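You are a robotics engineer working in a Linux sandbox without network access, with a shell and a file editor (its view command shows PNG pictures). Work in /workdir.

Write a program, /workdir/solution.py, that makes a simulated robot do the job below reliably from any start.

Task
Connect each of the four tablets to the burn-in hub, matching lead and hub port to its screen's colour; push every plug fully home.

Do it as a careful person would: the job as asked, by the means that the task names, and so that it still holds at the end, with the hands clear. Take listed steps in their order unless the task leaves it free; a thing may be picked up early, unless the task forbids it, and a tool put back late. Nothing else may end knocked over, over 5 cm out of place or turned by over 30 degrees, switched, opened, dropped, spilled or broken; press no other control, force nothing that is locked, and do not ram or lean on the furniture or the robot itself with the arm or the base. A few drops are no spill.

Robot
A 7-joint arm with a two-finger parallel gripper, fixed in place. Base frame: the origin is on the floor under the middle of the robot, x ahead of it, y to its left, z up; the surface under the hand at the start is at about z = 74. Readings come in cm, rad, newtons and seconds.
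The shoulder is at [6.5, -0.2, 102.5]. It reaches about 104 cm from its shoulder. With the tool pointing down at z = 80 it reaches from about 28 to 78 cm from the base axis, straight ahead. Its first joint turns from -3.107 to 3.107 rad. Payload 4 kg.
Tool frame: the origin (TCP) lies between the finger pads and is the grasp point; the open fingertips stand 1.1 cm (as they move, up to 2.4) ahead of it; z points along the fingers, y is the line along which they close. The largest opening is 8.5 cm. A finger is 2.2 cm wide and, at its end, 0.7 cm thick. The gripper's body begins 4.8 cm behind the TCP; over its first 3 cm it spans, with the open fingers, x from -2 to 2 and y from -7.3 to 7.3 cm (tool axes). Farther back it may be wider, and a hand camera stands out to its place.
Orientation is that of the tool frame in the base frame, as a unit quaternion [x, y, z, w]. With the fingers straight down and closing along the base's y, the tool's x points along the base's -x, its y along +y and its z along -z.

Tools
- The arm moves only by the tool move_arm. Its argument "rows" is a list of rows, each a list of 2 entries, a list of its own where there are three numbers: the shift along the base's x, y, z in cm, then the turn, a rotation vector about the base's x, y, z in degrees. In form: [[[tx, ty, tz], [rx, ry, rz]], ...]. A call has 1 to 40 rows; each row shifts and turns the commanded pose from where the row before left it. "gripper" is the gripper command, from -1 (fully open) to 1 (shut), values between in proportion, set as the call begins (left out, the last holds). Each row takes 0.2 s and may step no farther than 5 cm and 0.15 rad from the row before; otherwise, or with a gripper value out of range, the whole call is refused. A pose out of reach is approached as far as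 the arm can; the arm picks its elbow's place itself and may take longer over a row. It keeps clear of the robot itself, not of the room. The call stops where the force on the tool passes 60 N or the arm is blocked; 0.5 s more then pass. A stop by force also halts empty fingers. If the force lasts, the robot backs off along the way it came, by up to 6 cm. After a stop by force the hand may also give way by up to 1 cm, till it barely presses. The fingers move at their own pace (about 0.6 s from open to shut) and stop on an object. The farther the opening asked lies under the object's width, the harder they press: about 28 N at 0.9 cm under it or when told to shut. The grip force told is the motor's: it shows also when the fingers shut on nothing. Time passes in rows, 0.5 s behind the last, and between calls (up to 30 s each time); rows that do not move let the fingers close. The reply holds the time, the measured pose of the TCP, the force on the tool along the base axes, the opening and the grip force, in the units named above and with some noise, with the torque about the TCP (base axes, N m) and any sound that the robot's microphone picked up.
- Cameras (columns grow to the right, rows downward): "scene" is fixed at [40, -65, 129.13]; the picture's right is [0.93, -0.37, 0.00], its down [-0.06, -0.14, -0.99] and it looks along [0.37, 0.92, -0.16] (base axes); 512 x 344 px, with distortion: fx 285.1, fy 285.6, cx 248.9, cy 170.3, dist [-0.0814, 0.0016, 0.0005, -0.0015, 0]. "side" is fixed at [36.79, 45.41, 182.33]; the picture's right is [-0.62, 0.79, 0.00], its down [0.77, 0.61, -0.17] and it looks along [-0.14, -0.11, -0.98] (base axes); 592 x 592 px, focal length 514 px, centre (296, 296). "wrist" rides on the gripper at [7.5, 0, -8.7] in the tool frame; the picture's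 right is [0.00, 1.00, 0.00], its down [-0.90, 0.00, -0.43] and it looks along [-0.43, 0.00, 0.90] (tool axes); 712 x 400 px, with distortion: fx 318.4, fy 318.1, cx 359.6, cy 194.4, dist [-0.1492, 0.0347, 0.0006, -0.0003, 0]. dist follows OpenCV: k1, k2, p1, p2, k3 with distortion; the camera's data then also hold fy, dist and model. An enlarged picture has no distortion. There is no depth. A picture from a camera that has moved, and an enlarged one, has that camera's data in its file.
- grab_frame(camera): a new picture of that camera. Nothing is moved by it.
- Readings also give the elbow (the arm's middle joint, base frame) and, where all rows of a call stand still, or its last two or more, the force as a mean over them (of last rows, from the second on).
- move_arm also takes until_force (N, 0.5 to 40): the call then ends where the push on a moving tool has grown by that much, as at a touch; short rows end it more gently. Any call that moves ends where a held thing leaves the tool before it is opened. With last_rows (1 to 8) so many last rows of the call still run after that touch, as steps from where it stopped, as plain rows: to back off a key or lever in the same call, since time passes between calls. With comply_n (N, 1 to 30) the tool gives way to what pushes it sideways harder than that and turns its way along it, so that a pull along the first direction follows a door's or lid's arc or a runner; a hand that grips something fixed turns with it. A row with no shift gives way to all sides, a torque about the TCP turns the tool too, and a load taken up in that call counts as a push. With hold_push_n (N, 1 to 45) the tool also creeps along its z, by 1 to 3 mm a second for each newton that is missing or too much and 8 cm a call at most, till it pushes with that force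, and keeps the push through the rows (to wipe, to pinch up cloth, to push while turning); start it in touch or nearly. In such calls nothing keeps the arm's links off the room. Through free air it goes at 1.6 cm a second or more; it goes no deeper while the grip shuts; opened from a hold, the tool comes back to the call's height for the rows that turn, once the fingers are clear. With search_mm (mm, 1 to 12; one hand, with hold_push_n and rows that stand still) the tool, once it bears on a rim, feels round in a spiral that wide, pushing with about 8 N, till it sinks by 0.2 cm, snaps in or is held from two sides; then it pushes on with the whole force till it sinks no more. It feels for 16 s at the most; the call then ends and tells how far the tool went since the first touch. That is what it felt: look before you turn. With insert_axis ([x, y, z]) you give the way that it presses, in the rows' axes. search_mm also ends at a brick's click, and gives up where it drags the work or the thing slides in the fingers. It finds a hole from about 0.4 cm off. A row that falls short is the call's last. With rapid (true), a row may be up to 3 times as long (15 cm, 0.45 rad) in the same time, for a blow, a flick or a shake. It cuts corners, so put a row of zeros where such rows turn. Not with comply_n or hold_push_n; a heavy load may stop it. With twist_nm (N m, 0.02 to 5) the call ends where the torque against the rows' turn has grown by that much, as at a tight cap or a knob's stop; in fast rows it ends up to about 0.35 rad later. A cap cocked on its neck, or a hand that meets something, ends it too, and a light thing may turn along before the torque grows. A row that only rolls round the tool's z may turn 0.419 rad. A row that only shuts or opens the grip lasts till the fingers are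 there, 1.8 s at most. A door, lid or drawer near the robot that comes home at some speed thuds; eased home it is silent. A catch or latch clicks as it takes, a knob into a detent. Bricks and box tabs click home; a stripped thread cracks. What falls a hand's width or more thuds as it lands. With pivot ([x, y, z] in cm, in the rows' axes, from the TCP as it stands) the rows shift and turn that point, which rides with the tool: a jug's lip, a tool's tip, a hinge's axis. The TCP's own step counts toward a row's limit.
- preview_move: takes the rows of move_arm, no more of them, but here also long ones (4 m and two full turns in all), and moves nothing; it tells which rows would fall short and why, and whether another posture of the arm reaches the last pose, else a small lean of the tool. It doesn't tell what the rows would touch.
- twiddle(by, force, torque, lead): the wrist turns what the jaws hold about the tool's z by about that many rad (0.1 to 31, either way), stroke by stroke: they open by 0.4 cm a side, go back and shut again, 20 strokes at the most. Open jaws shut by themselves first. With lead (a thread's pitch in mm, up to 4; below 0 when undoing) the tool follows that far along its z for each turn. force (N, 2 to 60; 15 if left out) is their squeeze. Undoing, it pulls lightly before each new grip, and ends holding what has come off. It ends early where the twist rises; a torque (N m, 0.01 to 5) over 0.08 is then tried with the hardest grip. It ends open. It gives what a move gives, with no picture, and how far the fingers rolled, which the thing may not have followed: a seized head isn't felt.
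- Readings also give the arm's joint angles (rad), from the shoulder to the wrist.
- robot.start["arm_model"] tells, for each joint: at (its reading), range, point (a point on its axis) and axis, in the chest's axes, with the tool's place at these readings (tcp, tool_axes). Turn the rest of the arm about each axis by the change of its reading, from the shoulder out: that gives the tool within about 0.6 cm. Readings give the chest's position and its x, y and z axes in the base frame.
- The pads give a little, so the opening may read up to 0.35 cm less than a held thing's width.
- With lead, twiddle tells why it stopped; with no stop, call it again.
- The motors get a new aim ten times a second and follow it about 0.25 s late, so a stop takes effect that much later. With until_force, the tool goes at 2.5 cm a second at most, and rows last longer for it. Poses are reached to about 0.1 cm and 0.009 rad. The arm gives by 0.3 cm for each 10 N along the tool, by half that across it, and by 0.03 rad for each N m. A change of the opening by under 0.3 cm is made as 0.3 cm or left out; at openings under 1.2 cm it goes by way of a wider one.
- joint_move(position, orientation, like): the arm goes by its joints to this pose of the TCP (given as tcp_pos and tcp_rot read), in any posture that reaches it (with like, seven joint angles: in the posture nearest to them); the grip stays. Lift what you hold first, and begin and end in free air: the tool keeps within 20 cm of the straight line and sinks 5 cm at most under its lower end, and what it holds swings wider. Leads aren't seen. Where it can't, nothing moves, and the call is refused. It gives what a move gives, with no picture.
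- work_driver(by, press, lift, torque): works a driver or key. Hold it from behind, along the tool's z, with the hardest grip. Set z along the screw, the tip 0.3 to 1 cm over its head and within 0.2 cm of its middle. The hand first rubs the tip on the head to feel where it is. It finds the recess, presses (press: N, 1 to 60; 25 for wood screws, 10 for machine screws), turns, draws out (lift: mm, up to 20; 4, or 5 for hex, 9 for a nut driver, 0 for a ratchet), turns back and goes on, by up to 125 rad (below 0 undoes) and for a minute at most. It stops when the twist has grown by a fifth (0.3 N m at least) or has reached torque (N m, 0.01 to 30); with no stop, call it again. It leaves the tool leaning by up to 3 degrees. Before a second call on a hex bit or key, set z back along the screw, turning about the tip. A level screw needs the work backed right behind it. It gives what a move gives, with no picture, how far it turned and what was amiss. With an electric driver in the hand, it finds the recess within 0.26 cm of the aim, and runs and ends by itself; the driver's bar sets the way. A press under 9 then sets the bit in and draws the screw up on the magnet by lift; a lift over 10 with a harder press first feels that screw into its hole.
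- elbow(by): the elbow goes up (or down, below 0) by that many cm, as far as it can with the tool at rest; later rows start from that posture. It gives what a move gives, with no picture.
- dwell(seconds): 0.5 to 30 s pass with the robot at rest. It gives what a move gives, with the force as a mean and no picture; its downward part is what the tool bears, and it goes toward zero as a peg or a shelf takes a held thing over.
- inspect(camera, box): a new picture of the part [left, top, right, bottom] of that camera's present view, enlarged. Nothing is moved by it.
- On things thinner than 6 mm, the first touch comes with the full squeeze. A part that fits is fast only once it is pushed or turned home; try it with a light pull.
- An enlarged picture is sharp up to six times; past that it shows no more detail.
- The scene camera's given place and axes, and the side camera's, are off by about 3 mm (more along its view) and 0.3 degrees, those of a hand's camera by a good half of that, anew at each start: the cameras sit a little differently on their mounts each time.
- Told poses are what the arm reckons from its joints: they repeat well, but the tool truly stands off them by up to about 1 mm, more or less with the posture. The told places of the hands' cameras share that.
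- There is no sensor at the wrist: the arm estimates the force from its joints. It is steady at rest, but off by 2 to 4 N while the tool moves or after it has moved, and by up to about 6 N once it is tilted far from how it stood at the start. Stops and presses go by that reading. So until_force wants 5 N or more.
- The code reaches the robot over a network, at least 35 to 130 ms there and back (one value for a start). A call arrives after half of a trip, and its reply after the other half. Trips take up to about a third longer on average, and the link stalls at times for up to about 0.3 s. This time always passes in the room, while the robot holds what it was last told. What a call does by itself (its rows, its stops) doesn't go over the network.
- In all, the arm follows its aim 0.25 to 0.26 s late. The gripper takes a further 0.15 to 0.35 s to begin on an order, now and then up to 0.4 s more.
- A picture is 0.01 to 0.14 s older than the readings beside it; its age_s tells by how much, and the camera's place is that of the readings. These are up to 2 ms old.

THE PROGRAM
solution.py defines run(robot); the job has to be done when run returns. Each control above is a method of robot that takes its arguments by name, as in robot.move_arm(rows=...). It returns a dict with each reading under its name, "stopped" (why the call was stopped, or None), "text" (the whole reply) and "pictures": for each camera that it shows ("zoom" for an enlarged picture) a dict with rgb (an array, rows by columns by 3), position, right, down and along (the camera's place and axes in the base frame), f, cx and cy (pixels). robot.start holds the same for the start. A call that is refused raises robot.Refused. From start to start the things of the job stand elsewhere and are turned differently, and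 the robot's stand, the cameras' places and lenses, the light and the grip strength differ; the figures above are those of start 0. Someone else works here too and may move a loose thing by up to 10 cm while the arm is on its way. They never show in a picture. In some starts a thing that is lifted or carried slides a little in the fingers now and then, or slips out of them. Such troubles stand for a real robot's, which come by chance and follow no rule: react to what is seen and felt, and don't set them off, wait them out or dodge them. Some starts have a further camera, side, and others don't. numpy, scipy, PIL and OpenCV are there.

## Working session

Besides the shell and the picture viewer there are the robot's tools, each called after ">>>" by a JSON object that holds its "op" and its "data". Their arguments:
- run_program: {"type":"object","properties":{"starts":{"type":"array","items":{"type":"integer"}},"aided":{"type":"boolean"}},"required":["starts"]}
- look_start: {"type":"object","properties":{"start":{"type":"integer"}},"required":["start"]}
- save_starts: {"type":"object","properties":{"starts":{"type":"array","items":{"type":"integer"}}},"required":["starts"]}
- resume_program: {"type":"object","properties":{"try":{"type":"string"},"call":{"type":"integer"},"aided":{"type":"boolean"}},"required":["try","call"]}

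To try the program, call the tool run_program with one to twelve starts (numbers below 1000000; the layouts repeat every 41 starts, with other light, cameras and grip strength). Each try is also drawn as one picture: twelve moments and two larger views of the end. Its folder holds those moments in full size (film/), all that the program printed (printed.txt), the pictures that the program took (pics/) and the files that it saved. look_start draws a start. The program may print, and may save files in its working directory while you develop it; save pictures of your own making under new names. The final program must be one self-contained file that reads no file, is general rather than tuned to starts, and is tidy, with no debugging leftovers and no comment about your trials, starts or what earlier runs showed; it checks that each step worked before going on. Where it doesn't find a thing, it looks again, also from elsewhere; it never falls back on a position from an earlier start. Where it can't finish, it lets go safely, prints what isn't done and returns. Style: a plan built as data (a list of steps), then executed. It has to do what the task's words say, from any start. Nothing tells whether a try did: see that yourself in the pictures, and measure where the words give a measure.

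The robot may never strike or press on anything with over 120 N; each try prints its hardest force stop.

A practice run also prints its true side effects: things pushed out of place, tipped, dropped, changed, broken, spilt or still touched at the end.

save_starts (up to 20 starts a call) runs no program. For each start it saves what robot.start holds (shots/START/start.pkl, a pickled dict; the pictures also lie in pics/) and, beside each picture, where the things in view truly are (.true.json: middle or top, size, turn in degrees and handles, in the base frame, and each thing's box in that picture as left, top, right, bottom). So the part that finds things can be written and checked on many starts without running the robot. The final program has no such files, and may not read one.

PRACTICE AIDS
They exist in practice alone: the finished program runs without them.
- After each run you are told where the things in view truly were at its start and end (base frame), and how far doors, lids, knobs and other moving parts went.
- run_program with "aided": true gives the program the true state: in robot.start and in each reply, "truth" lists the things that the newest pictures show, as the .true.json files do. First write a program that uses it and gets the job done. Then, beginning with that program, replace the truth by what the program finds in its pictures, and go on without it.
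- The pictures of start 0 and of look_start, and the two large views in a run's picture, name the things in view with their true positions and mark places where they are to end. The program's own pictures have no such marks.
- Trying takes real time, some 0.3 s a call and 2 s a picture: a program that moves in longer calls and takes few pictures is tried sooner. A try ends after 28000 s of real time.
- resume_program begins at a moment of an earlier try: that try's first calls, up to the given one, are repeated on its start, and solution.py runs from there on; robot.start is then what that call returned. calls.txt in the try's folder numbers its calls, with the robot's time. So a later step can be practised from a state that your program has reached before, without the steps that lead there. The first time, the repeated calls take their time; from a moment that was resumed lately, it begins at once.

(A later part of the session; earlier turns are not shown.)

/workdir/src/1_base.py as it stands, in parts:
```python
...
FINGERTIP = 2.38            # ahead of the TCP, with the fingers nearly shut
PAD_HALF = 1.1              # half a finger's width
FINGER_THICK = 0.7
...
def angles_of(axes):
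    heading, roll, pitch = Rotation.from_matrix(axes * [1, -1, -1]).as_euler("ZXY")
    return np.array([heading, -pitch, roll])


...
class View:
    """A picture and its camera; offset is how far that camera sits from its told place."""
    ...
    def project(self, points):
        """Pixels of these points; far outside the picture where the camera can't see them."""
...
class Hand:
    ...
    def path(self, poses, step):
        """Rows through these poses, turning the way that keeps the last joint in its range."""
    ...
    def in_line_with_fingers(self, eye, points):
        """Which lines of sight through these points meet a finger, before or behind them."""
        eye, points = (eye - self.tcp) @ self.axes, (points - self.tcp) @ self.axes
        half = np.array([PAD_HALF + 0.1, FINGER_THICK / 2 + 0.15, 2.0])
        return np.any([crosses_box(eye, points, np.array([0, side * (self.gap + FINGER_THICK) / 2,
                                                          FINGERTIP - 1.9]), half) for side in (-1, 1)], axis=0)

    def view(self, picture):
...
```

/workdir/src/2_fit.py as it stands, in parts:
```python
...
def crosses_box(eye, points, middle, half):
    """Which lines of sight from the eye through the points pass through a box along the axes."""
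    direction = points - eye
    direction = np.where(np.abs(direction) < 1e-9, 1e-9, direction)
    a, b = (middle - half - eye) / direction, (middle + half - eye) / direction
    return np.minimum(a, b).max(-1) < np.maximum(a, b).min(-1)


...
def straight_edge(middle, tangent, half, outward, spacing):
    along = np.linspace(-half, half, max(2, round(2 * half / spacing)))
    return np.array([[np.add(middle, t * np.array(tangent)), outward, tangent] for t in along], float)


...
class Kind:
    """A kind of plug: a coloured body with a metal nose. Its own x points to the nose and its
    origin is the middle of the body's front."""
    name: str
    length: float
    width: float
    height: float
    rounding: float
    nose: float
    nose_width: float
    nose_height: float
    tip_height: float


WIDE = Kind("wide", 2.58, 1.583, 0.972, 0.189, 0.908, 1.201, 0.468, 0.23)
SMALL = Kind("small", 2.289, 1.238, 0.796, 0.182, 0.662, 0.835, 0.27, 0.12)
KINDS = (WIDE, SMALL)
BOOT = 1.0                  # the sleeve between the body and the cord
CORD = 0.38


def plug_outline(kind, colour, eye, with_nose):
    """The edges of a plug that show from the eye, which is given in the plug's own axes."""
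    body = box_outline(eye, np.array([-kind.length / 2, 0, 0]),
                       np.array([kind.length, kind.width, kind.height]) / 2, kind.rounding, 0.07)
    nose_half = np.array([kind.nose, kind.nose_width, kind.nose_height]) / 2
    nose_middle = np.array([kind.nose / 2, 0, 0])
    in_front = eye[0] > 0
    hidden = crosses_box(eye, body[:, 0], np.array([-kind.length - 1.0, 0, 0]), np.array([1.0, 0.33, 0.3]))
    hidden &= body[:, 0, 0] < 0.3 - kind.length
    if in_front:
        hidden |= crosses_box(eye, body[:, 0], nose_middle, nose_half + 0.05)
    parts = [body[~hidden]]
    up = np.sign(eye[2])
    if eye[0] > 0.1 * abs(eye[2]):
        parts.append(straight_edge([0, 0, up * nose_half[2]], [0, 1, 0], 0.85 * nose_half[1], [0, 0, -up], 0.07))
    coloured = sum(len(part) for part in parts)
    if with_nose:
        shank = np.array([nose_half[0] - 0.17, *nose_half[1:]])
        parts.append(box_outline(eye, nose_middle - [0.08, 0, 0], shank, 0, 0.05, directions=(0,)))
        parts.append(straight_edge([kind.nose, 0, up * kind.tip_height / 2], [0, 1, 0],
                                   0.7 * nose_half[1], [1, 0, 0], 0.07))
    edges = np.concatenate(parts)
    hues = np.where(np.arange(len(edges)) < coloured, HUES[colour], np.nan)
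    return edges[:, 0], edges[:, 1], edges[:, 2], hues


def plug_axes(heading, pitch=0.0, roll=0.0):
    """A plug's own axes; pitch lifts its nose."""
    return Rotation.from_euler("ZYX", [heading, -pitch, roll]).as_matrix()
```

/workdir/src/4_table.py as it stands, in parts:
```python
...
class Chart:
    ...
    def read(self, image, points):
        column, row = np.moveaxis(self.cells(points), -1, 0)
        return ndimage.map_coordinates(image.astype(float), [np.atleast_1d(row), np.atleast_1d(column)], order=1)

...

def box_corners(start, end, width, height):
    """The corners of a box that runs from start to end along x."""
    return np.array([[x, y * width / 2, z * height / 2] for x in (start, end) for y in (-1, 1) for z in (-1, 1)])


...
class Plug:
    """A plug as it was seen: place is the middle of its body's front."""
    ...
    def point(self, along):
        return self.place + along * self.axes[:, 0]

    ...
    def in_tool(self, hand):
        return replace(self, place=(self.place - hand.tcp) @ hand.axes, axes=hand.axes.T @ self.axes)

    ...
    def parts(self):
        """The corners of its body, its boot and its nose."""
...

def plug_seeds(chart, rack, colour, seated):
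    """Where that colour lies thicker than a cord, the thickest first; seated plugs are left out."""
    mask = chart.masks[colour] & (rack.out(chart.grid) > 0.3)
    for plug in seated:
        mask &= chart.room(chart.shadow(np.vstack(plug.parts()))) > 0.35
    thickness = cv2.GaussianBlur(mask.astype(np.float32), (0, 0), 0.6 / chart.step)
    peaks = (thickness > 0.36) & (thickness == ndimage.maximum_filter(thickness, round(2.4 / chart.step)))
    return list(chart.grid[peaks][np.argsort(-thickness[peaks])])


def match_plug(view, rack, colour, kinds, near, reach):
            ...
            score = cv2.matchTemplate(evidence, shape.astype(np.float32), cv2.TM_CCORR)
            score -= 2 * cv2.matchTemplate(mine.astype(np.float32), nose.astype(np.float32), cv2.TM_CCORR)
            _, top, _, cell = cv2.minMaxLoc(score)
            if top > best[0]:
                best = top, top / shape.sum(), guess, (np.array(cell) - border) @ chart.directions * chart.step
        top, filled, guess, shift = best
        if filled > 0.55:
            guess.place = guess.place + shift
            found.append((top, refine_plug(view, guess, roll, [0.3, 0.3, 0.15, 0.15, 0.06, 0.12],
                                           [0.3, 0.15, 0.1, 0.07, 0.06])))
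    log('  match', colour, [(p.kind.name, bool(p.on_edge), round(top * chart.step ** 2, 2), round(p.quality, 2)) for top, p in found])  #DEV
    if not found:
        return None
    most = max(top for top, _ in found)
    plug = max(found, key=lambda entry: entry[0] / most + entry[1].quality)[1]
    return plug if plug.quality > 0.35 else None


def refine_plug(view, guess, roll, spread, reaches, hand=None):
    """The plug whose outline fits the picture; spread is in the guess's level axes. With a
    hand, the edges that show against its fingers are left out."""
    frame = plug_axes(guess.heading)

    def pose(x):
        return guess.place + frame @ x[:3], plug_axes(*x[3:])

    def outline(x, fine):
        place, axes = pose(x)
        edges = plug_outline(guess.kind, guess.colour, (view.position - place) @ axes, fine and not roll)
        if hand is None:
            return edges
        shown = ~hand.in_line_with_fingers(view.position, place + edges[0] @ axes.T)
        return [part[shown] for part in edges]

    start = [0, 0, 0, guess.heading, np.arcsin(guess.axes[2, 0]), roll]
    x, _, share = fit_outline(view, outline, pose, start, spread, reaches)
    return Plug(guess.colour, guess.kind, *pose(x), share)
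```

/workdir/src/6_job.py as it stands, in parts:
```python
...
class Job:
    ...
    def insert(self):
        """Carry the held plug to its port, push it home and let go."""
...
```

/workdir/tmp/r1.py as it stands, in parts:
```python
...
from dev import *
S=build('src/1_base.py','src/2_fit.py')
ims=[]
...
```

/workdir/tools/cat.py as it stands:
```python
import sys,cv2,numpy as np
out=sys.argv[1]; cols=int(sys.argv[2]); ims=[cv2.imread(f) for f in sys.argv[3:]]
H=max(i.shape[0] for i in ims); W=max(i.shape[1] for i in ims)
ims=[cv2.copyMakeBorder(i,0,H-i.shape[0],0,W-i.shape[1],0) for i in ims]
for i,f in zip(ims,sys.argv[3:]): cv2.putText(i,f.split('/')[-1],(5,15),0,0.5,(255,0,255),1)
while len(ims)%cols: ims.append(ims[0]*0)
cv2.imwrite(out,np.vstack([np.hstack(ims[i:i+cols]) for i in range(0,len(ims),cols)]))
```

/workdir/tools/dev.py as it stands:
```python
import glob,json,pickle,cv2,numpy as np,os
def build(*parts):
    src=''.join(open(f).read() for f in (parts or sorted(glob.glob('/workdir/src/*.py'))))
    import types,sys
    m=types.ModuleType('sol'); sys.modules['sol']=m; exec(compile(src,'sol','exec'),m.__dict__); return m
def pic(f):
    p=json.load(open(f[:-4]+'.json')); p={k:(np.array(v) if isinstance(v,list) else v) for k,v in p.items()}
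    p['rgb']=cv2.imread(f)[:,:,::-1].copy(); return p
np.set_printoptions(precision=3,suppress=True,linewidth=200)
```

View /workdir/tmp/a.png

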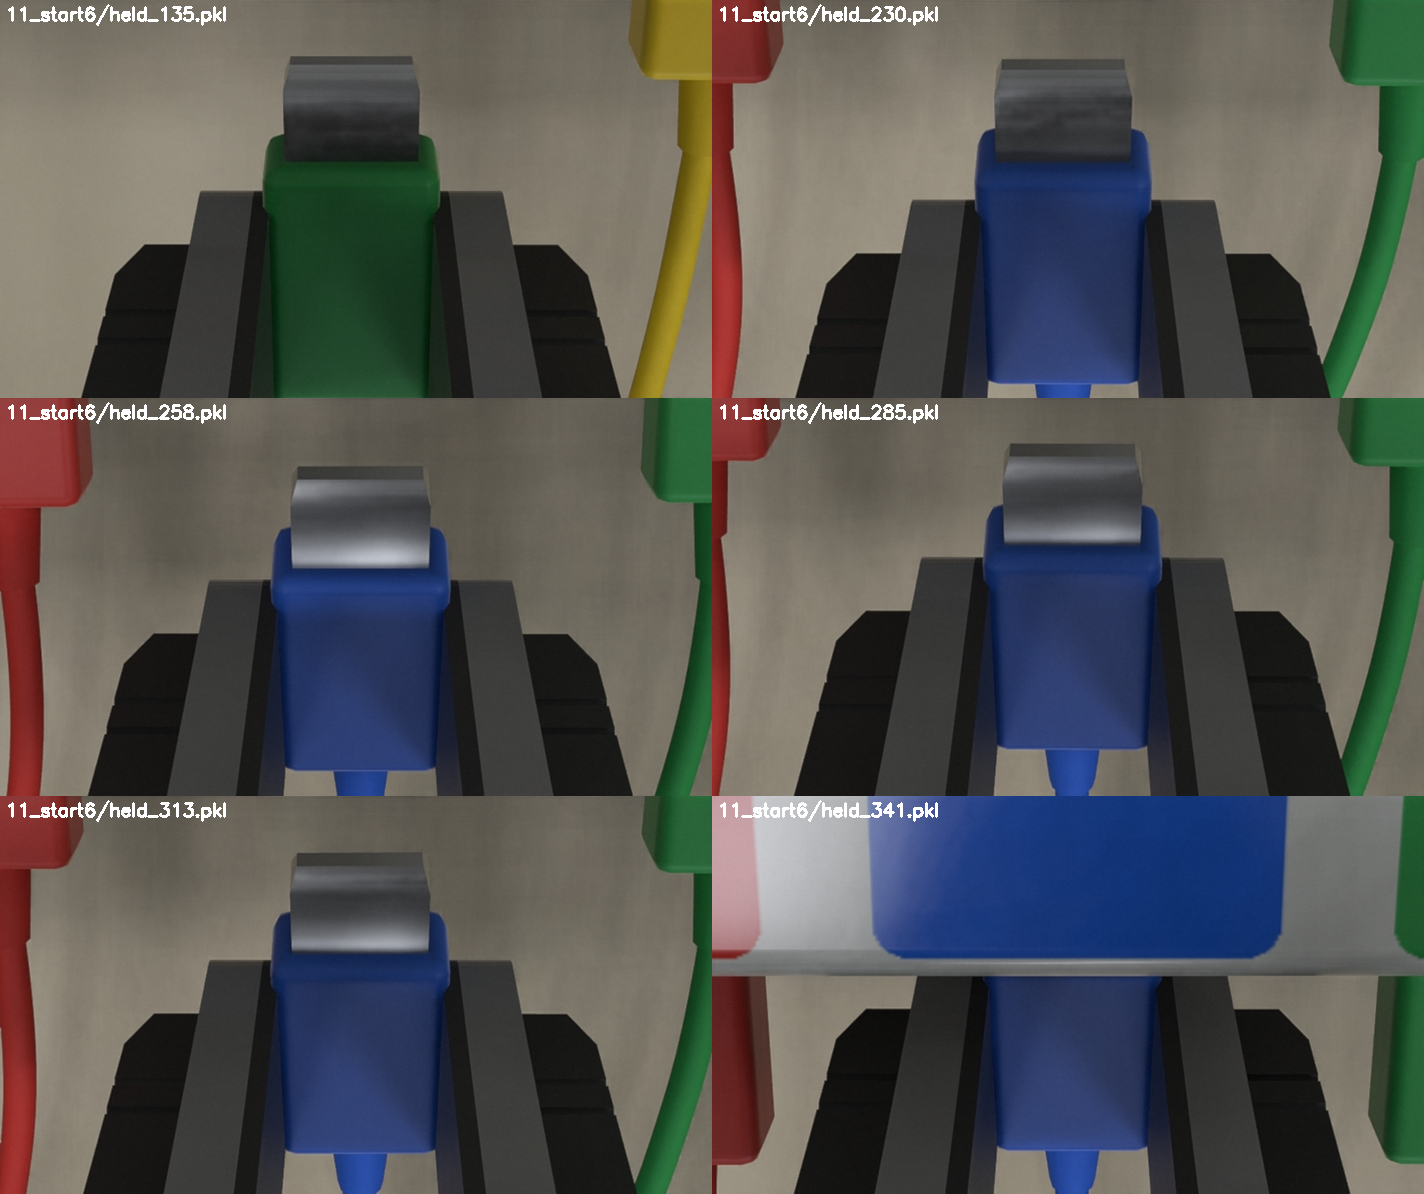

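```bash
cd /workdir && cat > tools/heldfit.py <<'E'
import sys; sys.path.insert(0,'/workdir/tools')
from dev import *
from dataclasses import replace
m=build()
class FakeHand(m.Hand):
    def __init__(s,tcp,axes,gap): s.tcp,s.axes,s.gap=tcp,axes,gap
def load(f):
    v,g,p,tcp,axes,gap=pickle.load(open(f,'rb'))
    view=m.View.__new__(m.View); view.__dict__.update(v)
    mk=lambda d: m.Plug(**dict(d,kind=m.WIDE if d['kind']=='wide' else m.SMALL))
    return view,mk(g),mk(p),FakeHand(tcp,axes,gap)
def draw(view,plug,hand,txt=''):
    im=view.rgb[:,:,::-1].copy()
    e=m.plug_outline(plug.kind,plug.colour,(view.position-plug.place)@plug.axes,True)
    pts=plug.place+e[0]@plug.axes.T
    hid=hand.in_line_with_fingers(view.position,pts)
    for q,h in zip(view.project(pts),hid):
        cv2.circle(im,(int(round(q[0])),int(round(q[1]))),1,(0,0,255) if h else (0,255,0),-1)
    cv2.putText(im,txt,(5,20),0,0.6,(255,255,255),2)
    return im
def sheet(ims,out,cols=2):
    ims=list(ims)
    while len(ims)%cols: ims.append(ims[0]*0)
    cv2.imwrite(out,np.vstack([np.hstack(ims[i:i+cols]) for i in range(0,len(ims),cols)]))
if __name__=='__main__':
    ims=[]
    for f in sys.argv[1:]:
        view,g,p,hand=load(f)
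        t=p.in_tool(hand); print(f,t.place,np.degrees(np.arctan2(t.axes[2,0],t.axes[0,0])).round(1),'tool pitch',np.degrees(m.angles_of(hand.axes)[1]).round(1))
        ims.append(draw(view,p,hand,f[-22:]))
    sheet(ims,'/workdir/tmp/a.png')
E
python tools/heldfit.py runs/011_start6/held_{135,230,258,313}.pkl
```

```text
runs/011_start6/held_135.pkl [ 1.495 -0.067  2.054] -0.5 tool pitch 0.3
runs/011_start6/held_230.pkl [ 1.619 -0.085  1.915] 9.6 tool pitch -0.2
runs/011_start6/held_258.pkl [ 1.485 -0.088  1.722] 5.4 tool pitch 9.6
runs/011_start6/held_313.pkl [ 1.493 -0.079  1.683] 1.9 tool pitch 3.8
```

View /workdir/tmp/a.png

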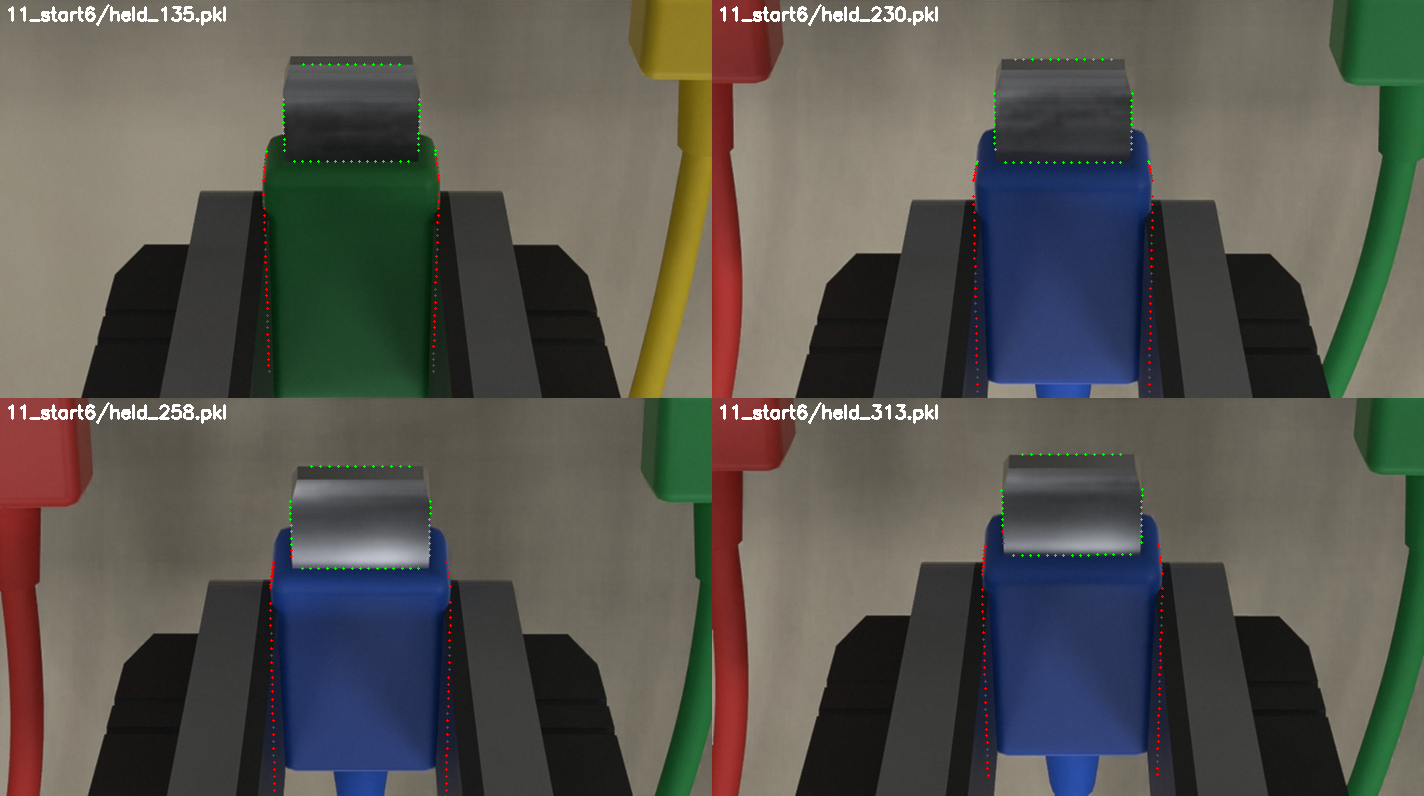

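```bash
cd /workdir && for d in runs/010* runs/011*; do echo -n "$d: "; python - $d/log.txt <<'E'
import sys,re
cur=None;out=[];last=[]
for l in open(sys.argv[1]):
    if '== connect' in l: cur=l.split('the ')[1][0]
    m=re.search(r'push (\S+) (\S+) \[\s*(\S+)',l)
    if m:
        last.append(-float(m.group(3)))
        if 'SNAP' in l: out.append(f"{cur}{max(last[-4:]):.0f}@{m.group(2)}")
print(' '.join(out))
E
done; cat runs/011_start6/printed.txt | cut -c1-300; python tools/cat.py tmp/a.png 2 runs/011_start6/film/11_746s.png runs/011_start6/pics/007_wrist.png; python -c "
import cv2;print(cv2.imread('/workdir/tmp/a.png').shape)"
```

```text
runs/010_start0: 
runs/010_start13: 
runs/011_start1: w9@0.849 w11@0.998 w9@0.937 s10@0.234 w10@0.845 s8@0.238 s10@0.09
runs/011_start13: w7@0.998 w9@1.013 s9@0.273 w8@0.903 w10@0.969 s8@0.223 s9@0.173
runs/011_start16: w10@0.994 w11@0.828 w9@0.981 s10@0.215 s10@0.213 w7@0.789 s11@0.221
runs/011_start2: w11@1.02 w10@0.998 w11@0.965 w12@0.979 s10@0.28 s10@0.194 s8@0.195 s10@0.207
runs/011_start3: w11@0.979 w9@0.84 w8@0.819 s10@0.191 s9@0.318 w9@0.858 s8@0.172 s9@0.217
runs/011_start4: w13@0.988 w8@0.921 s11@0.27 w10@0.957 s11@0.249 w11@0.872 s12@0.249 s10@0.136
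runs/011_start6: w9@1.011 w8@0.923 w11@0.957 s8@0.201 s8@0.223 s8@0.278 s9@0.216
runs/011_start8: w11@0.995 w11@0.971 s13@0.219 w9@0.948 w11@0.937 s10@0.242 s10@0.205
connect the wide blue plug the marks over the blue port could not be measured
connect the small green plug the plug would not go in
connect the small blue plug the fingers did not close on the plug alone
connect the wide blue plug the marks over the blue port could not be measured
connect the wide blue plug the marks over the blue port could not be measured
7 seated
(400, 1424, 3)
```

View /workdir/runs/011_start6/film.png

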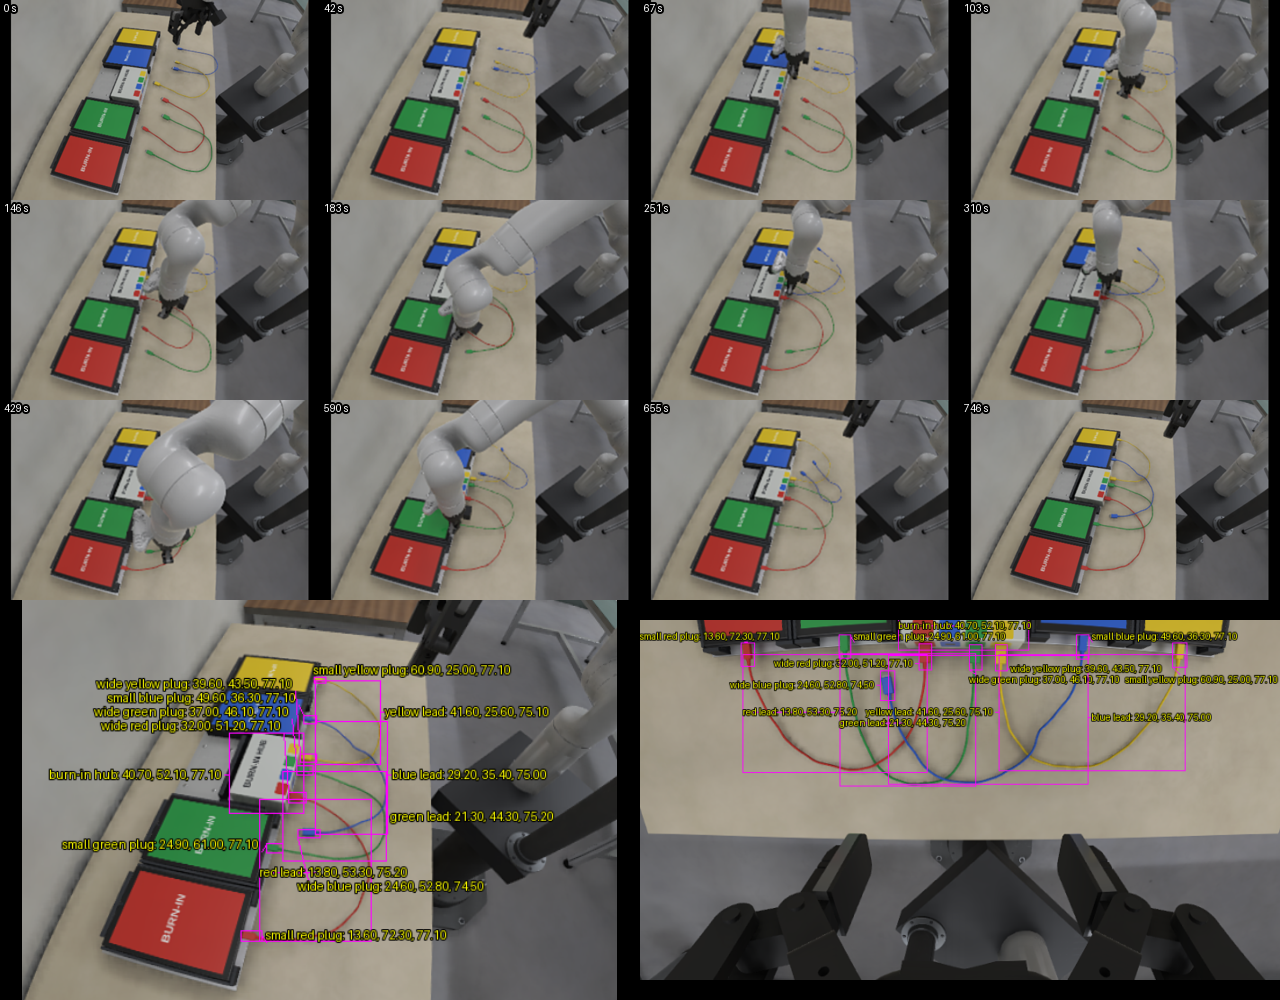

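```bash
cd /workdir && grep -E "push|held|port|CHECK|==" runs/011_start4/log.txt | sed -n 4,60p | cut -c1-150; grep -l "edge True" runs/*/log.txt runs/*/printed.txt; grep -h "held" runs/011*/log.txt | grep -v stopped | awk '{print}' | python -c "
import sys,re
for l in sys.stdin:
    m=re.findall(r'\[([^\]]*)\]',l); r=[float(x) for x in m[3].split()]
    print(round(r[1]),end=' ')
"
```

```text
[ 41    43] == connect the wide yellow plug 1
[ 59    68]   held yellow wide [0.071 0.068 0.072] tip [0.07  0.063 0.125] [ 0.223 -3.368 -0.359] 1.0
[ 60    68]   port yellow wide [0.045 0.009 0.025] -0.0 0.92 0.019
[ 62    70]   push -0.56 -0.582 [-1.836 -0.575 -0.9  ] [0.005 0.04 ] 
[ 63    71]   push -0.36 -0.37 [-1.771  0.627 -0.3  ] [ 0.006 -0.02 ] 
[ 64    72]   push -0.16 -0.129 [-1.909 -0.08  -0.6  ] [0.039 0.069] 
[ 65    73]   push 0.04 0.046 [-1.914  0.91   0.   ] [-0.046  0.006] 
[ 66    73]   push 0.24 0.18 [-2.688  0.128 -0.4  ] [-0.037  0.018] 
[ 67    74]   push 0.44 0.338 [-6.576 -0.104 -1.2  ] [-0.018  0.024] 
[ 68    75]   push 0.64 0.418 [-7.991  0.172  0.1  ] [ 0.015 -0.001] 
[ 69    76]   push 0.84 0.505 [-10.459  -1.185   0.4  ] [0.004 0.013] 
[ 70    76]   push 1.04 0.586 [-11.523  -0.554   0.   ] [0.006 0.008] 
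[ 71    77]   push 1.24 0.83 [-11.883   0.647  -0.2  ] [0.02  0.003] 
[ 72    78]   push 1.44 0.988 [-13.082   0.146   0.4  ] [ 0.003 -0.002] SNAP
[ 73    78]   push 1.64 0.993 [-15.484  -0.432   1.7  ] [ 0.007 -0.003] 
[ 78    85]   port yellow wide [ 0.07  -0.009  0.018] 0.18 1.0 0.03
[ 79    85] CHECK yellow wide [ 0.024 -0.011  0.037] -0.28 1.0
[ 79    85] == connect the wide red plug 1
[ 97   104]   held red wide [0.062 0.056 0.039] tip [0.062 0.052 0.044] [-0.049 -0.289 -0.211] 1.0
[ 98   104]   port red wide [ 0.004 -0.024  0.02 ] 0.16 0.79 0.025
[100   106]   push -0.49 -0.485 [ 0.566 -0.14  -0.7  ] [ 0.071 -0.018] 
[101   107]   push -0.29 -0.343 [ 0.283 -0.282 -2.3  ] [-0.014 -0.018] 
[102   108]   push -0.09 -0.117 [ 0.494  0.355 -1.   ] [ 0.043 -0.028] 
[103   109]   push 0.11 0.109 [ 1.342  0.498 -2.3  ] [0.029 0.052] 
[104   109]   push 0.31 0.26 [-0.852  1.412 -0.1  ] [0.013 0.015] 
[105   110]   push 0.51 0.312 [-3.397  1.407  0.4  ] [0.029 0.03 ] 
[106   111]   push 0.71 0.4 [-3.751  1.335  0.4  ] [0.045 0.046] 
[107   112]   push 0.91 0.522 [-6.226  1.542  1.1  ] [0.057 0.039] 
[108   112]   push 1.11 0.716 [-6.721  1.612  0.9  ] [0.045 0.025] 
[109   113]   push 1.31 0.921 [-7.782  1.821  2.   ] [0.066 0.035] SNAP
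[110   114]   push 1.51 0.992 [-8.63   1.537  2.6  ] [0.038 0.025] 
[115   119]   port red wide [0.029 0.012 0.039] -0.04 1.0 0.03
[116   119] CHECK red wide [ 0.021 -0.001  0.066] -0.13 1.0
[116   119] == connect the small red plug 1
[133   139]   held red small [-0.035  0.045 -0.003] tip [-0.036  0.043 -0.042] [ 0.523  3.402 -0.093] 1.0
[134   139]   port red small [ 0.333 -0.164  0.045] 0.02 1.0 0.023
[136   141]   push -0.55 -0.555 [ 0.365 -2.473 -1.4  ] [ 0.028 -0.012] 
[137   142]   push -0.35 -0.425 [-2.396 -1.708 -2.4  ] [0.078 0.012] 
[138   142]   push -0.15 -0.368 [-3.035 -1.217 -2.6  ] [0.028 0.003] 
[139   143]   push 0.05 -0.281 [-6.43  -1.091 -1.5  ] [ 0.023 -0.011] 
[140   144]   push 0.25 -0.214 [-9.466 -1.883 -0.4  ] [0.03  0.003] 
[144   147]   held red small [ 0.01   0.005 -0.062] tip [ 0.01   0.005 -0.079] [-0.353  1.473 -0.086] 1.0
[145   147]   port red small [ 0.283 -0.208  0.039] 0.01 1.0 0.023
[147   150]   push -0.54 -0.603 [-0.138 -0.708  0.3  ] [ 0.011 -0.042] 
[148   151]   push -0.34 -0.44 [-2.972  0.41  -1.3  ] [ 0.037 -0.02 ] 
[149   151]   push -0.14 -0.274 [-4.106  0.97  -2.5  ] [ 0.01  -0.036] 
[150   152]   push 0.06 -0.217 [-6.719  0.32  -1.6  ] [ 0.047 -0.043] 
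[151   153]   push 0.26 -0.124 [-8.342 -0.324 -2.2  ] [ 0.017 -0.05 ] 
[152   154]   push 0.46 -0.05 [-10.318  -1.182  -0.8  ] [ 0.026 -0.025] 
[156   157]   held red small [-0.016  0.012  0.002] tip [-0.016  0.013 -0.008] [0.121 0.867 0.071] 1.0
[157   157]   port red small [ 0.258 -0.185  0.048] 0.02 1.0 0.024
[159   159]   push -0.55 -0.51 [-0.852  0.703 -0.7  ] [0.035 0.085] 
[160   160]   push -0.35 -0.388 [-2.478  0.625 -0.2  ] [0.011 0.108] 
[161   161]   push -0.15 -0.288 [-6.08 -0.17  2.5 ] [0.016 0.091] 
[162   162]   push 0.05 -0.161 [-7.494 -0.318  3.1  ] [0.029 0.08 ] 
[163   162]   push 0.25 -0.126 [-11.099  -0.547   5.1  ] [0.022 0.06 ] 
[164   163]   push 0.45 0.107 [-9.753 -1.036  6.2  ] [0.03 0.09] 
0 0 0 0 -1 1 0 1 1 0 1 0 0 1 0 1 0 -2 2 1 0 0 1 0 0 1 0 0 -1 1 0 0 0 4 0 0 1 0 1 0 0 0 2 1 1 0 1 0 1 0 0 -1 0 1 1 1 2 0 0 1 1 0 1 1 1 1 1 1 1 1 0 0 2 0 2 1 0 0 1 0 -1 -1 1 0 0 -1 2 0 1 0 0 -1 2 1 -2 1 1 1 1 1 0 1 0 0 0 2 0 1 0 0 1 0 1 0 -1 0 1 0 0 1 0 0 0 1 0 1 -3 0 3 1 1 -3 1 -4 1 1 0 0 -1 -2 0 0 10 -4 -1 -2 0 1 1 0 1 6 3 -1 1 0 0 1 0 0 1 0 0 1 0 0 0 0 -1 0 0 0 2 0 1 2 1 0 0 1 0 0 0 2 2 1 1 0 0 0 2 0 
```

```bash
cd /workdir && cp -r src tmp/src_v1 && python - <<'E'
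import re
def sub(f,a,b,n=1):
    s=open(f).read(); assert s.count(a)>=1,(f,a); s=s.replace(a,b) if n==0 else s.replace(a,b,n); open(f,'w').write(s)

# ---- move Plug + refine_plug to the plugs section
t=open('src/4_table.py').read()
i=t.index('def box_corners'); j=t.index('def plug_seeds'); k=t.index('def refine_plug')
plug_cls=t[i:j]; refine=t[k:]
open('src/4_table.py','w').write(t[:i]+t[j:k].rstrip()+'\n')
f=open('src/2_fit.py').read().rstrip()+'\n\n\n'+plug_cls+refine.rstrip()+'\n'
open('src/2_fit.py','w').write(f)
sub('src/2_fit.py','''    nose_height: float
    tip_height: float
''','''    nose_height: float
''')
sub('src/2_fit.py','1.201, 0.468, 0.23)','1.201, 0.468)')
sub('src/2_fit.py','0.835, 0.27, 0.12)','0.835, 0.27)')
sub('src/2_fit.py','''        parts.append(straight_edge([kind.nose, 0, up * kind.tip_height / 2], [0, 1, 0],
                                   0.7 * nose_half[1], [1, 0, 0], 0.07))
''','')
sub('src/2_fit.py','''CORD = 0.38
''','')
sub('src/2_fit.py','kind.rounding, 0.07)','kind.rounding, 0.05)')
E
cat > tmp/t1.py <<'E'
import sys; sys.path.insert(0,'/workdir/tools')
from heldfit import *
ims=[]
for n in (230,258,313):
    view,g,p,hand=load(f'/workdir/runs/011_start6/held_{n}.pkl')
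    for dp in (0.2,0.4):
        pivot=g.point(-1.6); ax=m.plug_axes(g.heading,np.arcsin(g.axes[2,0])+dp)
        g2=replace(g,place=pivot+1.6*ax[:,0],axes=ax)
        q=m.refine_plug(view,g2,0,[0.3,0.1,0.3,0.02,0.25,0.02],[0.7,0.35,0.2,0.1,0.07,0.05,0.05],hand)
        t=q.in_tool(hand); print(n,dp,t.place,np.degrees(np.arctan2(t.axes[2,0],t.axes[0,0])).round(1),q.quality)
    ims.append(draw(view,q,hand))
sheet(ims,'/workdir/tmp/a.png')
E
python tmp/t1.py
```

```text
230 0.2 [ 1.601 -0.085  2.065] -7.1 1.0
230 0.4 [ 1.605 -0.085  2.059] -7.1 1.0
258 0.2 [ 1.516 -0.089  1.711] -0.1 1.0
258 0.4 [ 1.526 -0.089  1.784] -13.2 1.0
313 0.2 [ 1.519 -0.079  1.756] -13.5 1.0
313 0.4 [ 1.881 -0.043  1.143] -16.5 0.9629629629629629
```

View /workdir/tmp/a.png

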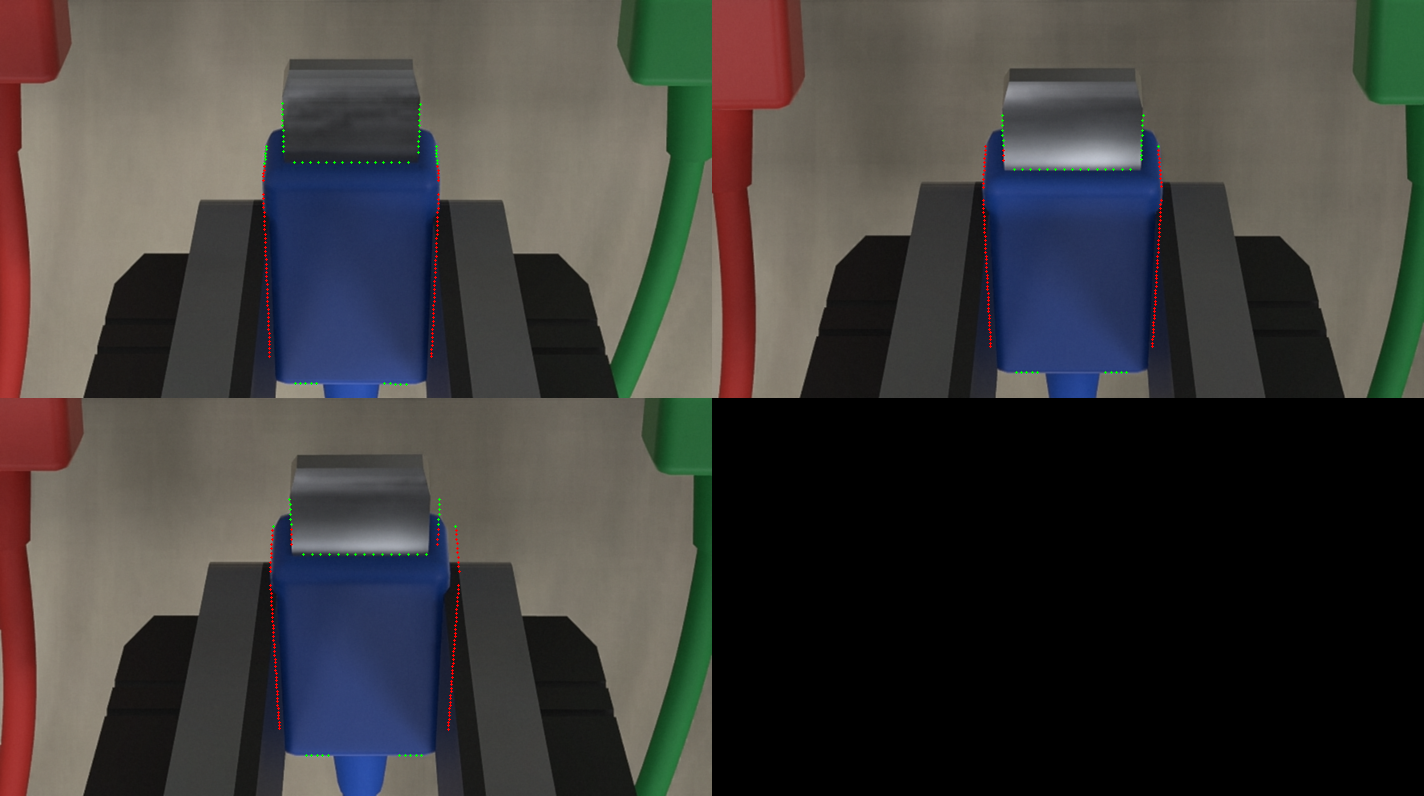

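```bash
cd /workdir && python - <<'E'
def sub(f,a,b,n=1):
    s=open(f).read(); assert s.count(a)>=1,(f,a); s=s.replace(a,b) if n==0 else s.replace(a,b,n); open(f,'w').write(s)
sub('src/1_base.py','''        half = np.array([PAD_HALF + 0.1, FINGER_THICK / 2 + 0.15, 2.0])
        return np.any([crosses_box(eye, points, np.array([0, side * (self.gap + FINGER_THICK) / 2,
                                                          FINGERTIP - 1.9]), half) for side in (-1, 1)], axis=0)
''','''        half = np.array([PAD_HALF + 0.05, FINGER_THICK / 2 + 0.15, 2.05])
        return np.any([crosses_box(eye, points, np.array([0, side * (self.gap + FINGER_THICK) / 2, FINGERTIP - 2]), half)
                       for side in (-1, 1)], axis=0)

    @property
    def lowest(self):
        """The height of the fingertips' lowest edge."""
        return (self.tcp[2] + FINGERTIP * self.axes[2, 2] - PAD_HALF * abs(self.axes[2, 0])
                - (self.gap / 2 + FINGER_THICK) * abs(self.axes[2, 1]))
''')
sub('src/2_fit.py','''def refine_plug(view, guess, roll, spread, reaches, hand=None):
    """The plug whose outline fits the picture; spread is in the guess's level axes. With a
    hand, the edges that show against its fingers are left out."""
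    frame = plug_axes(guess.heading)
''','''def refine_plug(view, guess, spread, reaches, hand=None):
    """The plug whose outline fits the picture; spread is in the guess's level axes. With a
    hand, the edges that show against its fingers are left out."""
    frame = plug_axes(guess.heading)
''')
sub('src/2_fit.py','fine and not roll)','fine and not guess.on_edge)')
sub('src/2_fit.py','np.arcsin(guess.axes[2, 0]), roll]','np.arcsin(guess.axes[2, 0]), np.arctan2(*guess.axes[2, 1:])]')
sub('src/4_table.py','refine_plug(view, guess, roll, [','refine_plug(view, guess, [')
open('src/2_fit.py','a').write('''

def fit_held(view, guess, hand):
    """The plug in the fingers: first how far it has slid and tipped, then how high it sits."""
    rough = refine_plug(view, guess, [0.5, 0.1, 0.01, 0.01, 0.3, 0.01], [1.0, 0.5, 0.25, 0.12], hand)
    return refine_plug(view, rough, [0.2, 0.1, 0.25, 0.02, 0.1, 0.02], [0.1, 0.07, 0.05, 0.05], hand)
''')
E
cat > tmp/t1.py <<'E'
import sys; sys.path.insert(0,'/workdir/tools')
from heldfit import *
ims=[]
for n in (230,258,285,313):
    view,g,p,hand=load(f'/workdir/runs/011_start6/held_{n}.pkl')
    for dp in (0.2,0.3,0.5,0.7):
        pivot=g.point(-1.6); ax=m.plug_axes(g.heading,np.arcsin(g.axes[2,0])+dp)
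        g2=replace(g,place=pivot+1.6*ax[:,0],axes=ax)
        q=m.fit_held(view,g2,hand)
        t=q.in_tool(hand); print(n,dp,t.place,np.degrees(np.arctan2(t.axes[2,0],t.axes[0,0])).round(1),q.quality)
    ims.append(draw(view,q,hand))
sheet(ims,'/workdir/tmp/a.png')
E
python tmp/t1.py
```

```text
230 0.2 [ 1.603 -0.085  2.062] -7.1 1.0
230 0.3 [ 1.607 -0.085  2.055] -7.2 1.0
230 0.5 [ 2.022 -0.038  1.322] -11.5 0.7804878048780488
230 0.7 [ 2.143 -0.025  1.108] -12.7 0.7804878048780488
258 0.2 [ 1.515 -0.089  1.725] -1.7 1.0
258 0.3 [ 1.522 -0.089  1.721] -3.0 1.0
258 0.5 [ 1.889 -0.051  1.164] -16.3 0.9032258064516129
258 0.7 [ 2.075 -0.036  0.846] -17.8 0.84375
285 0.2 [ 1.559 -0.069  1.793] -12.2 1.0
285 0.3 [ 1.578 -0.072  1.762] -12.4 0.967741935483871
285 0.5 [ 2.061 -0.132  0.938] -16.5 0.8666666666666667
285 0.7 [ 1.275 -0.069  0.656] -38.8 0.391304347826087
313 0.2 [ 1.519 -0.079  1.756] -13.5 1.0
313 0.3 [ 1.874 -0.04   1.154] -16.5 0.9032258064516129
313 0.5 [ 1.975 -0.033  0.983] -17.3 0.8709677419354839
313 0.7 [ 2.137 -0.019  0.708] -18.6 0.8387096774193549
```

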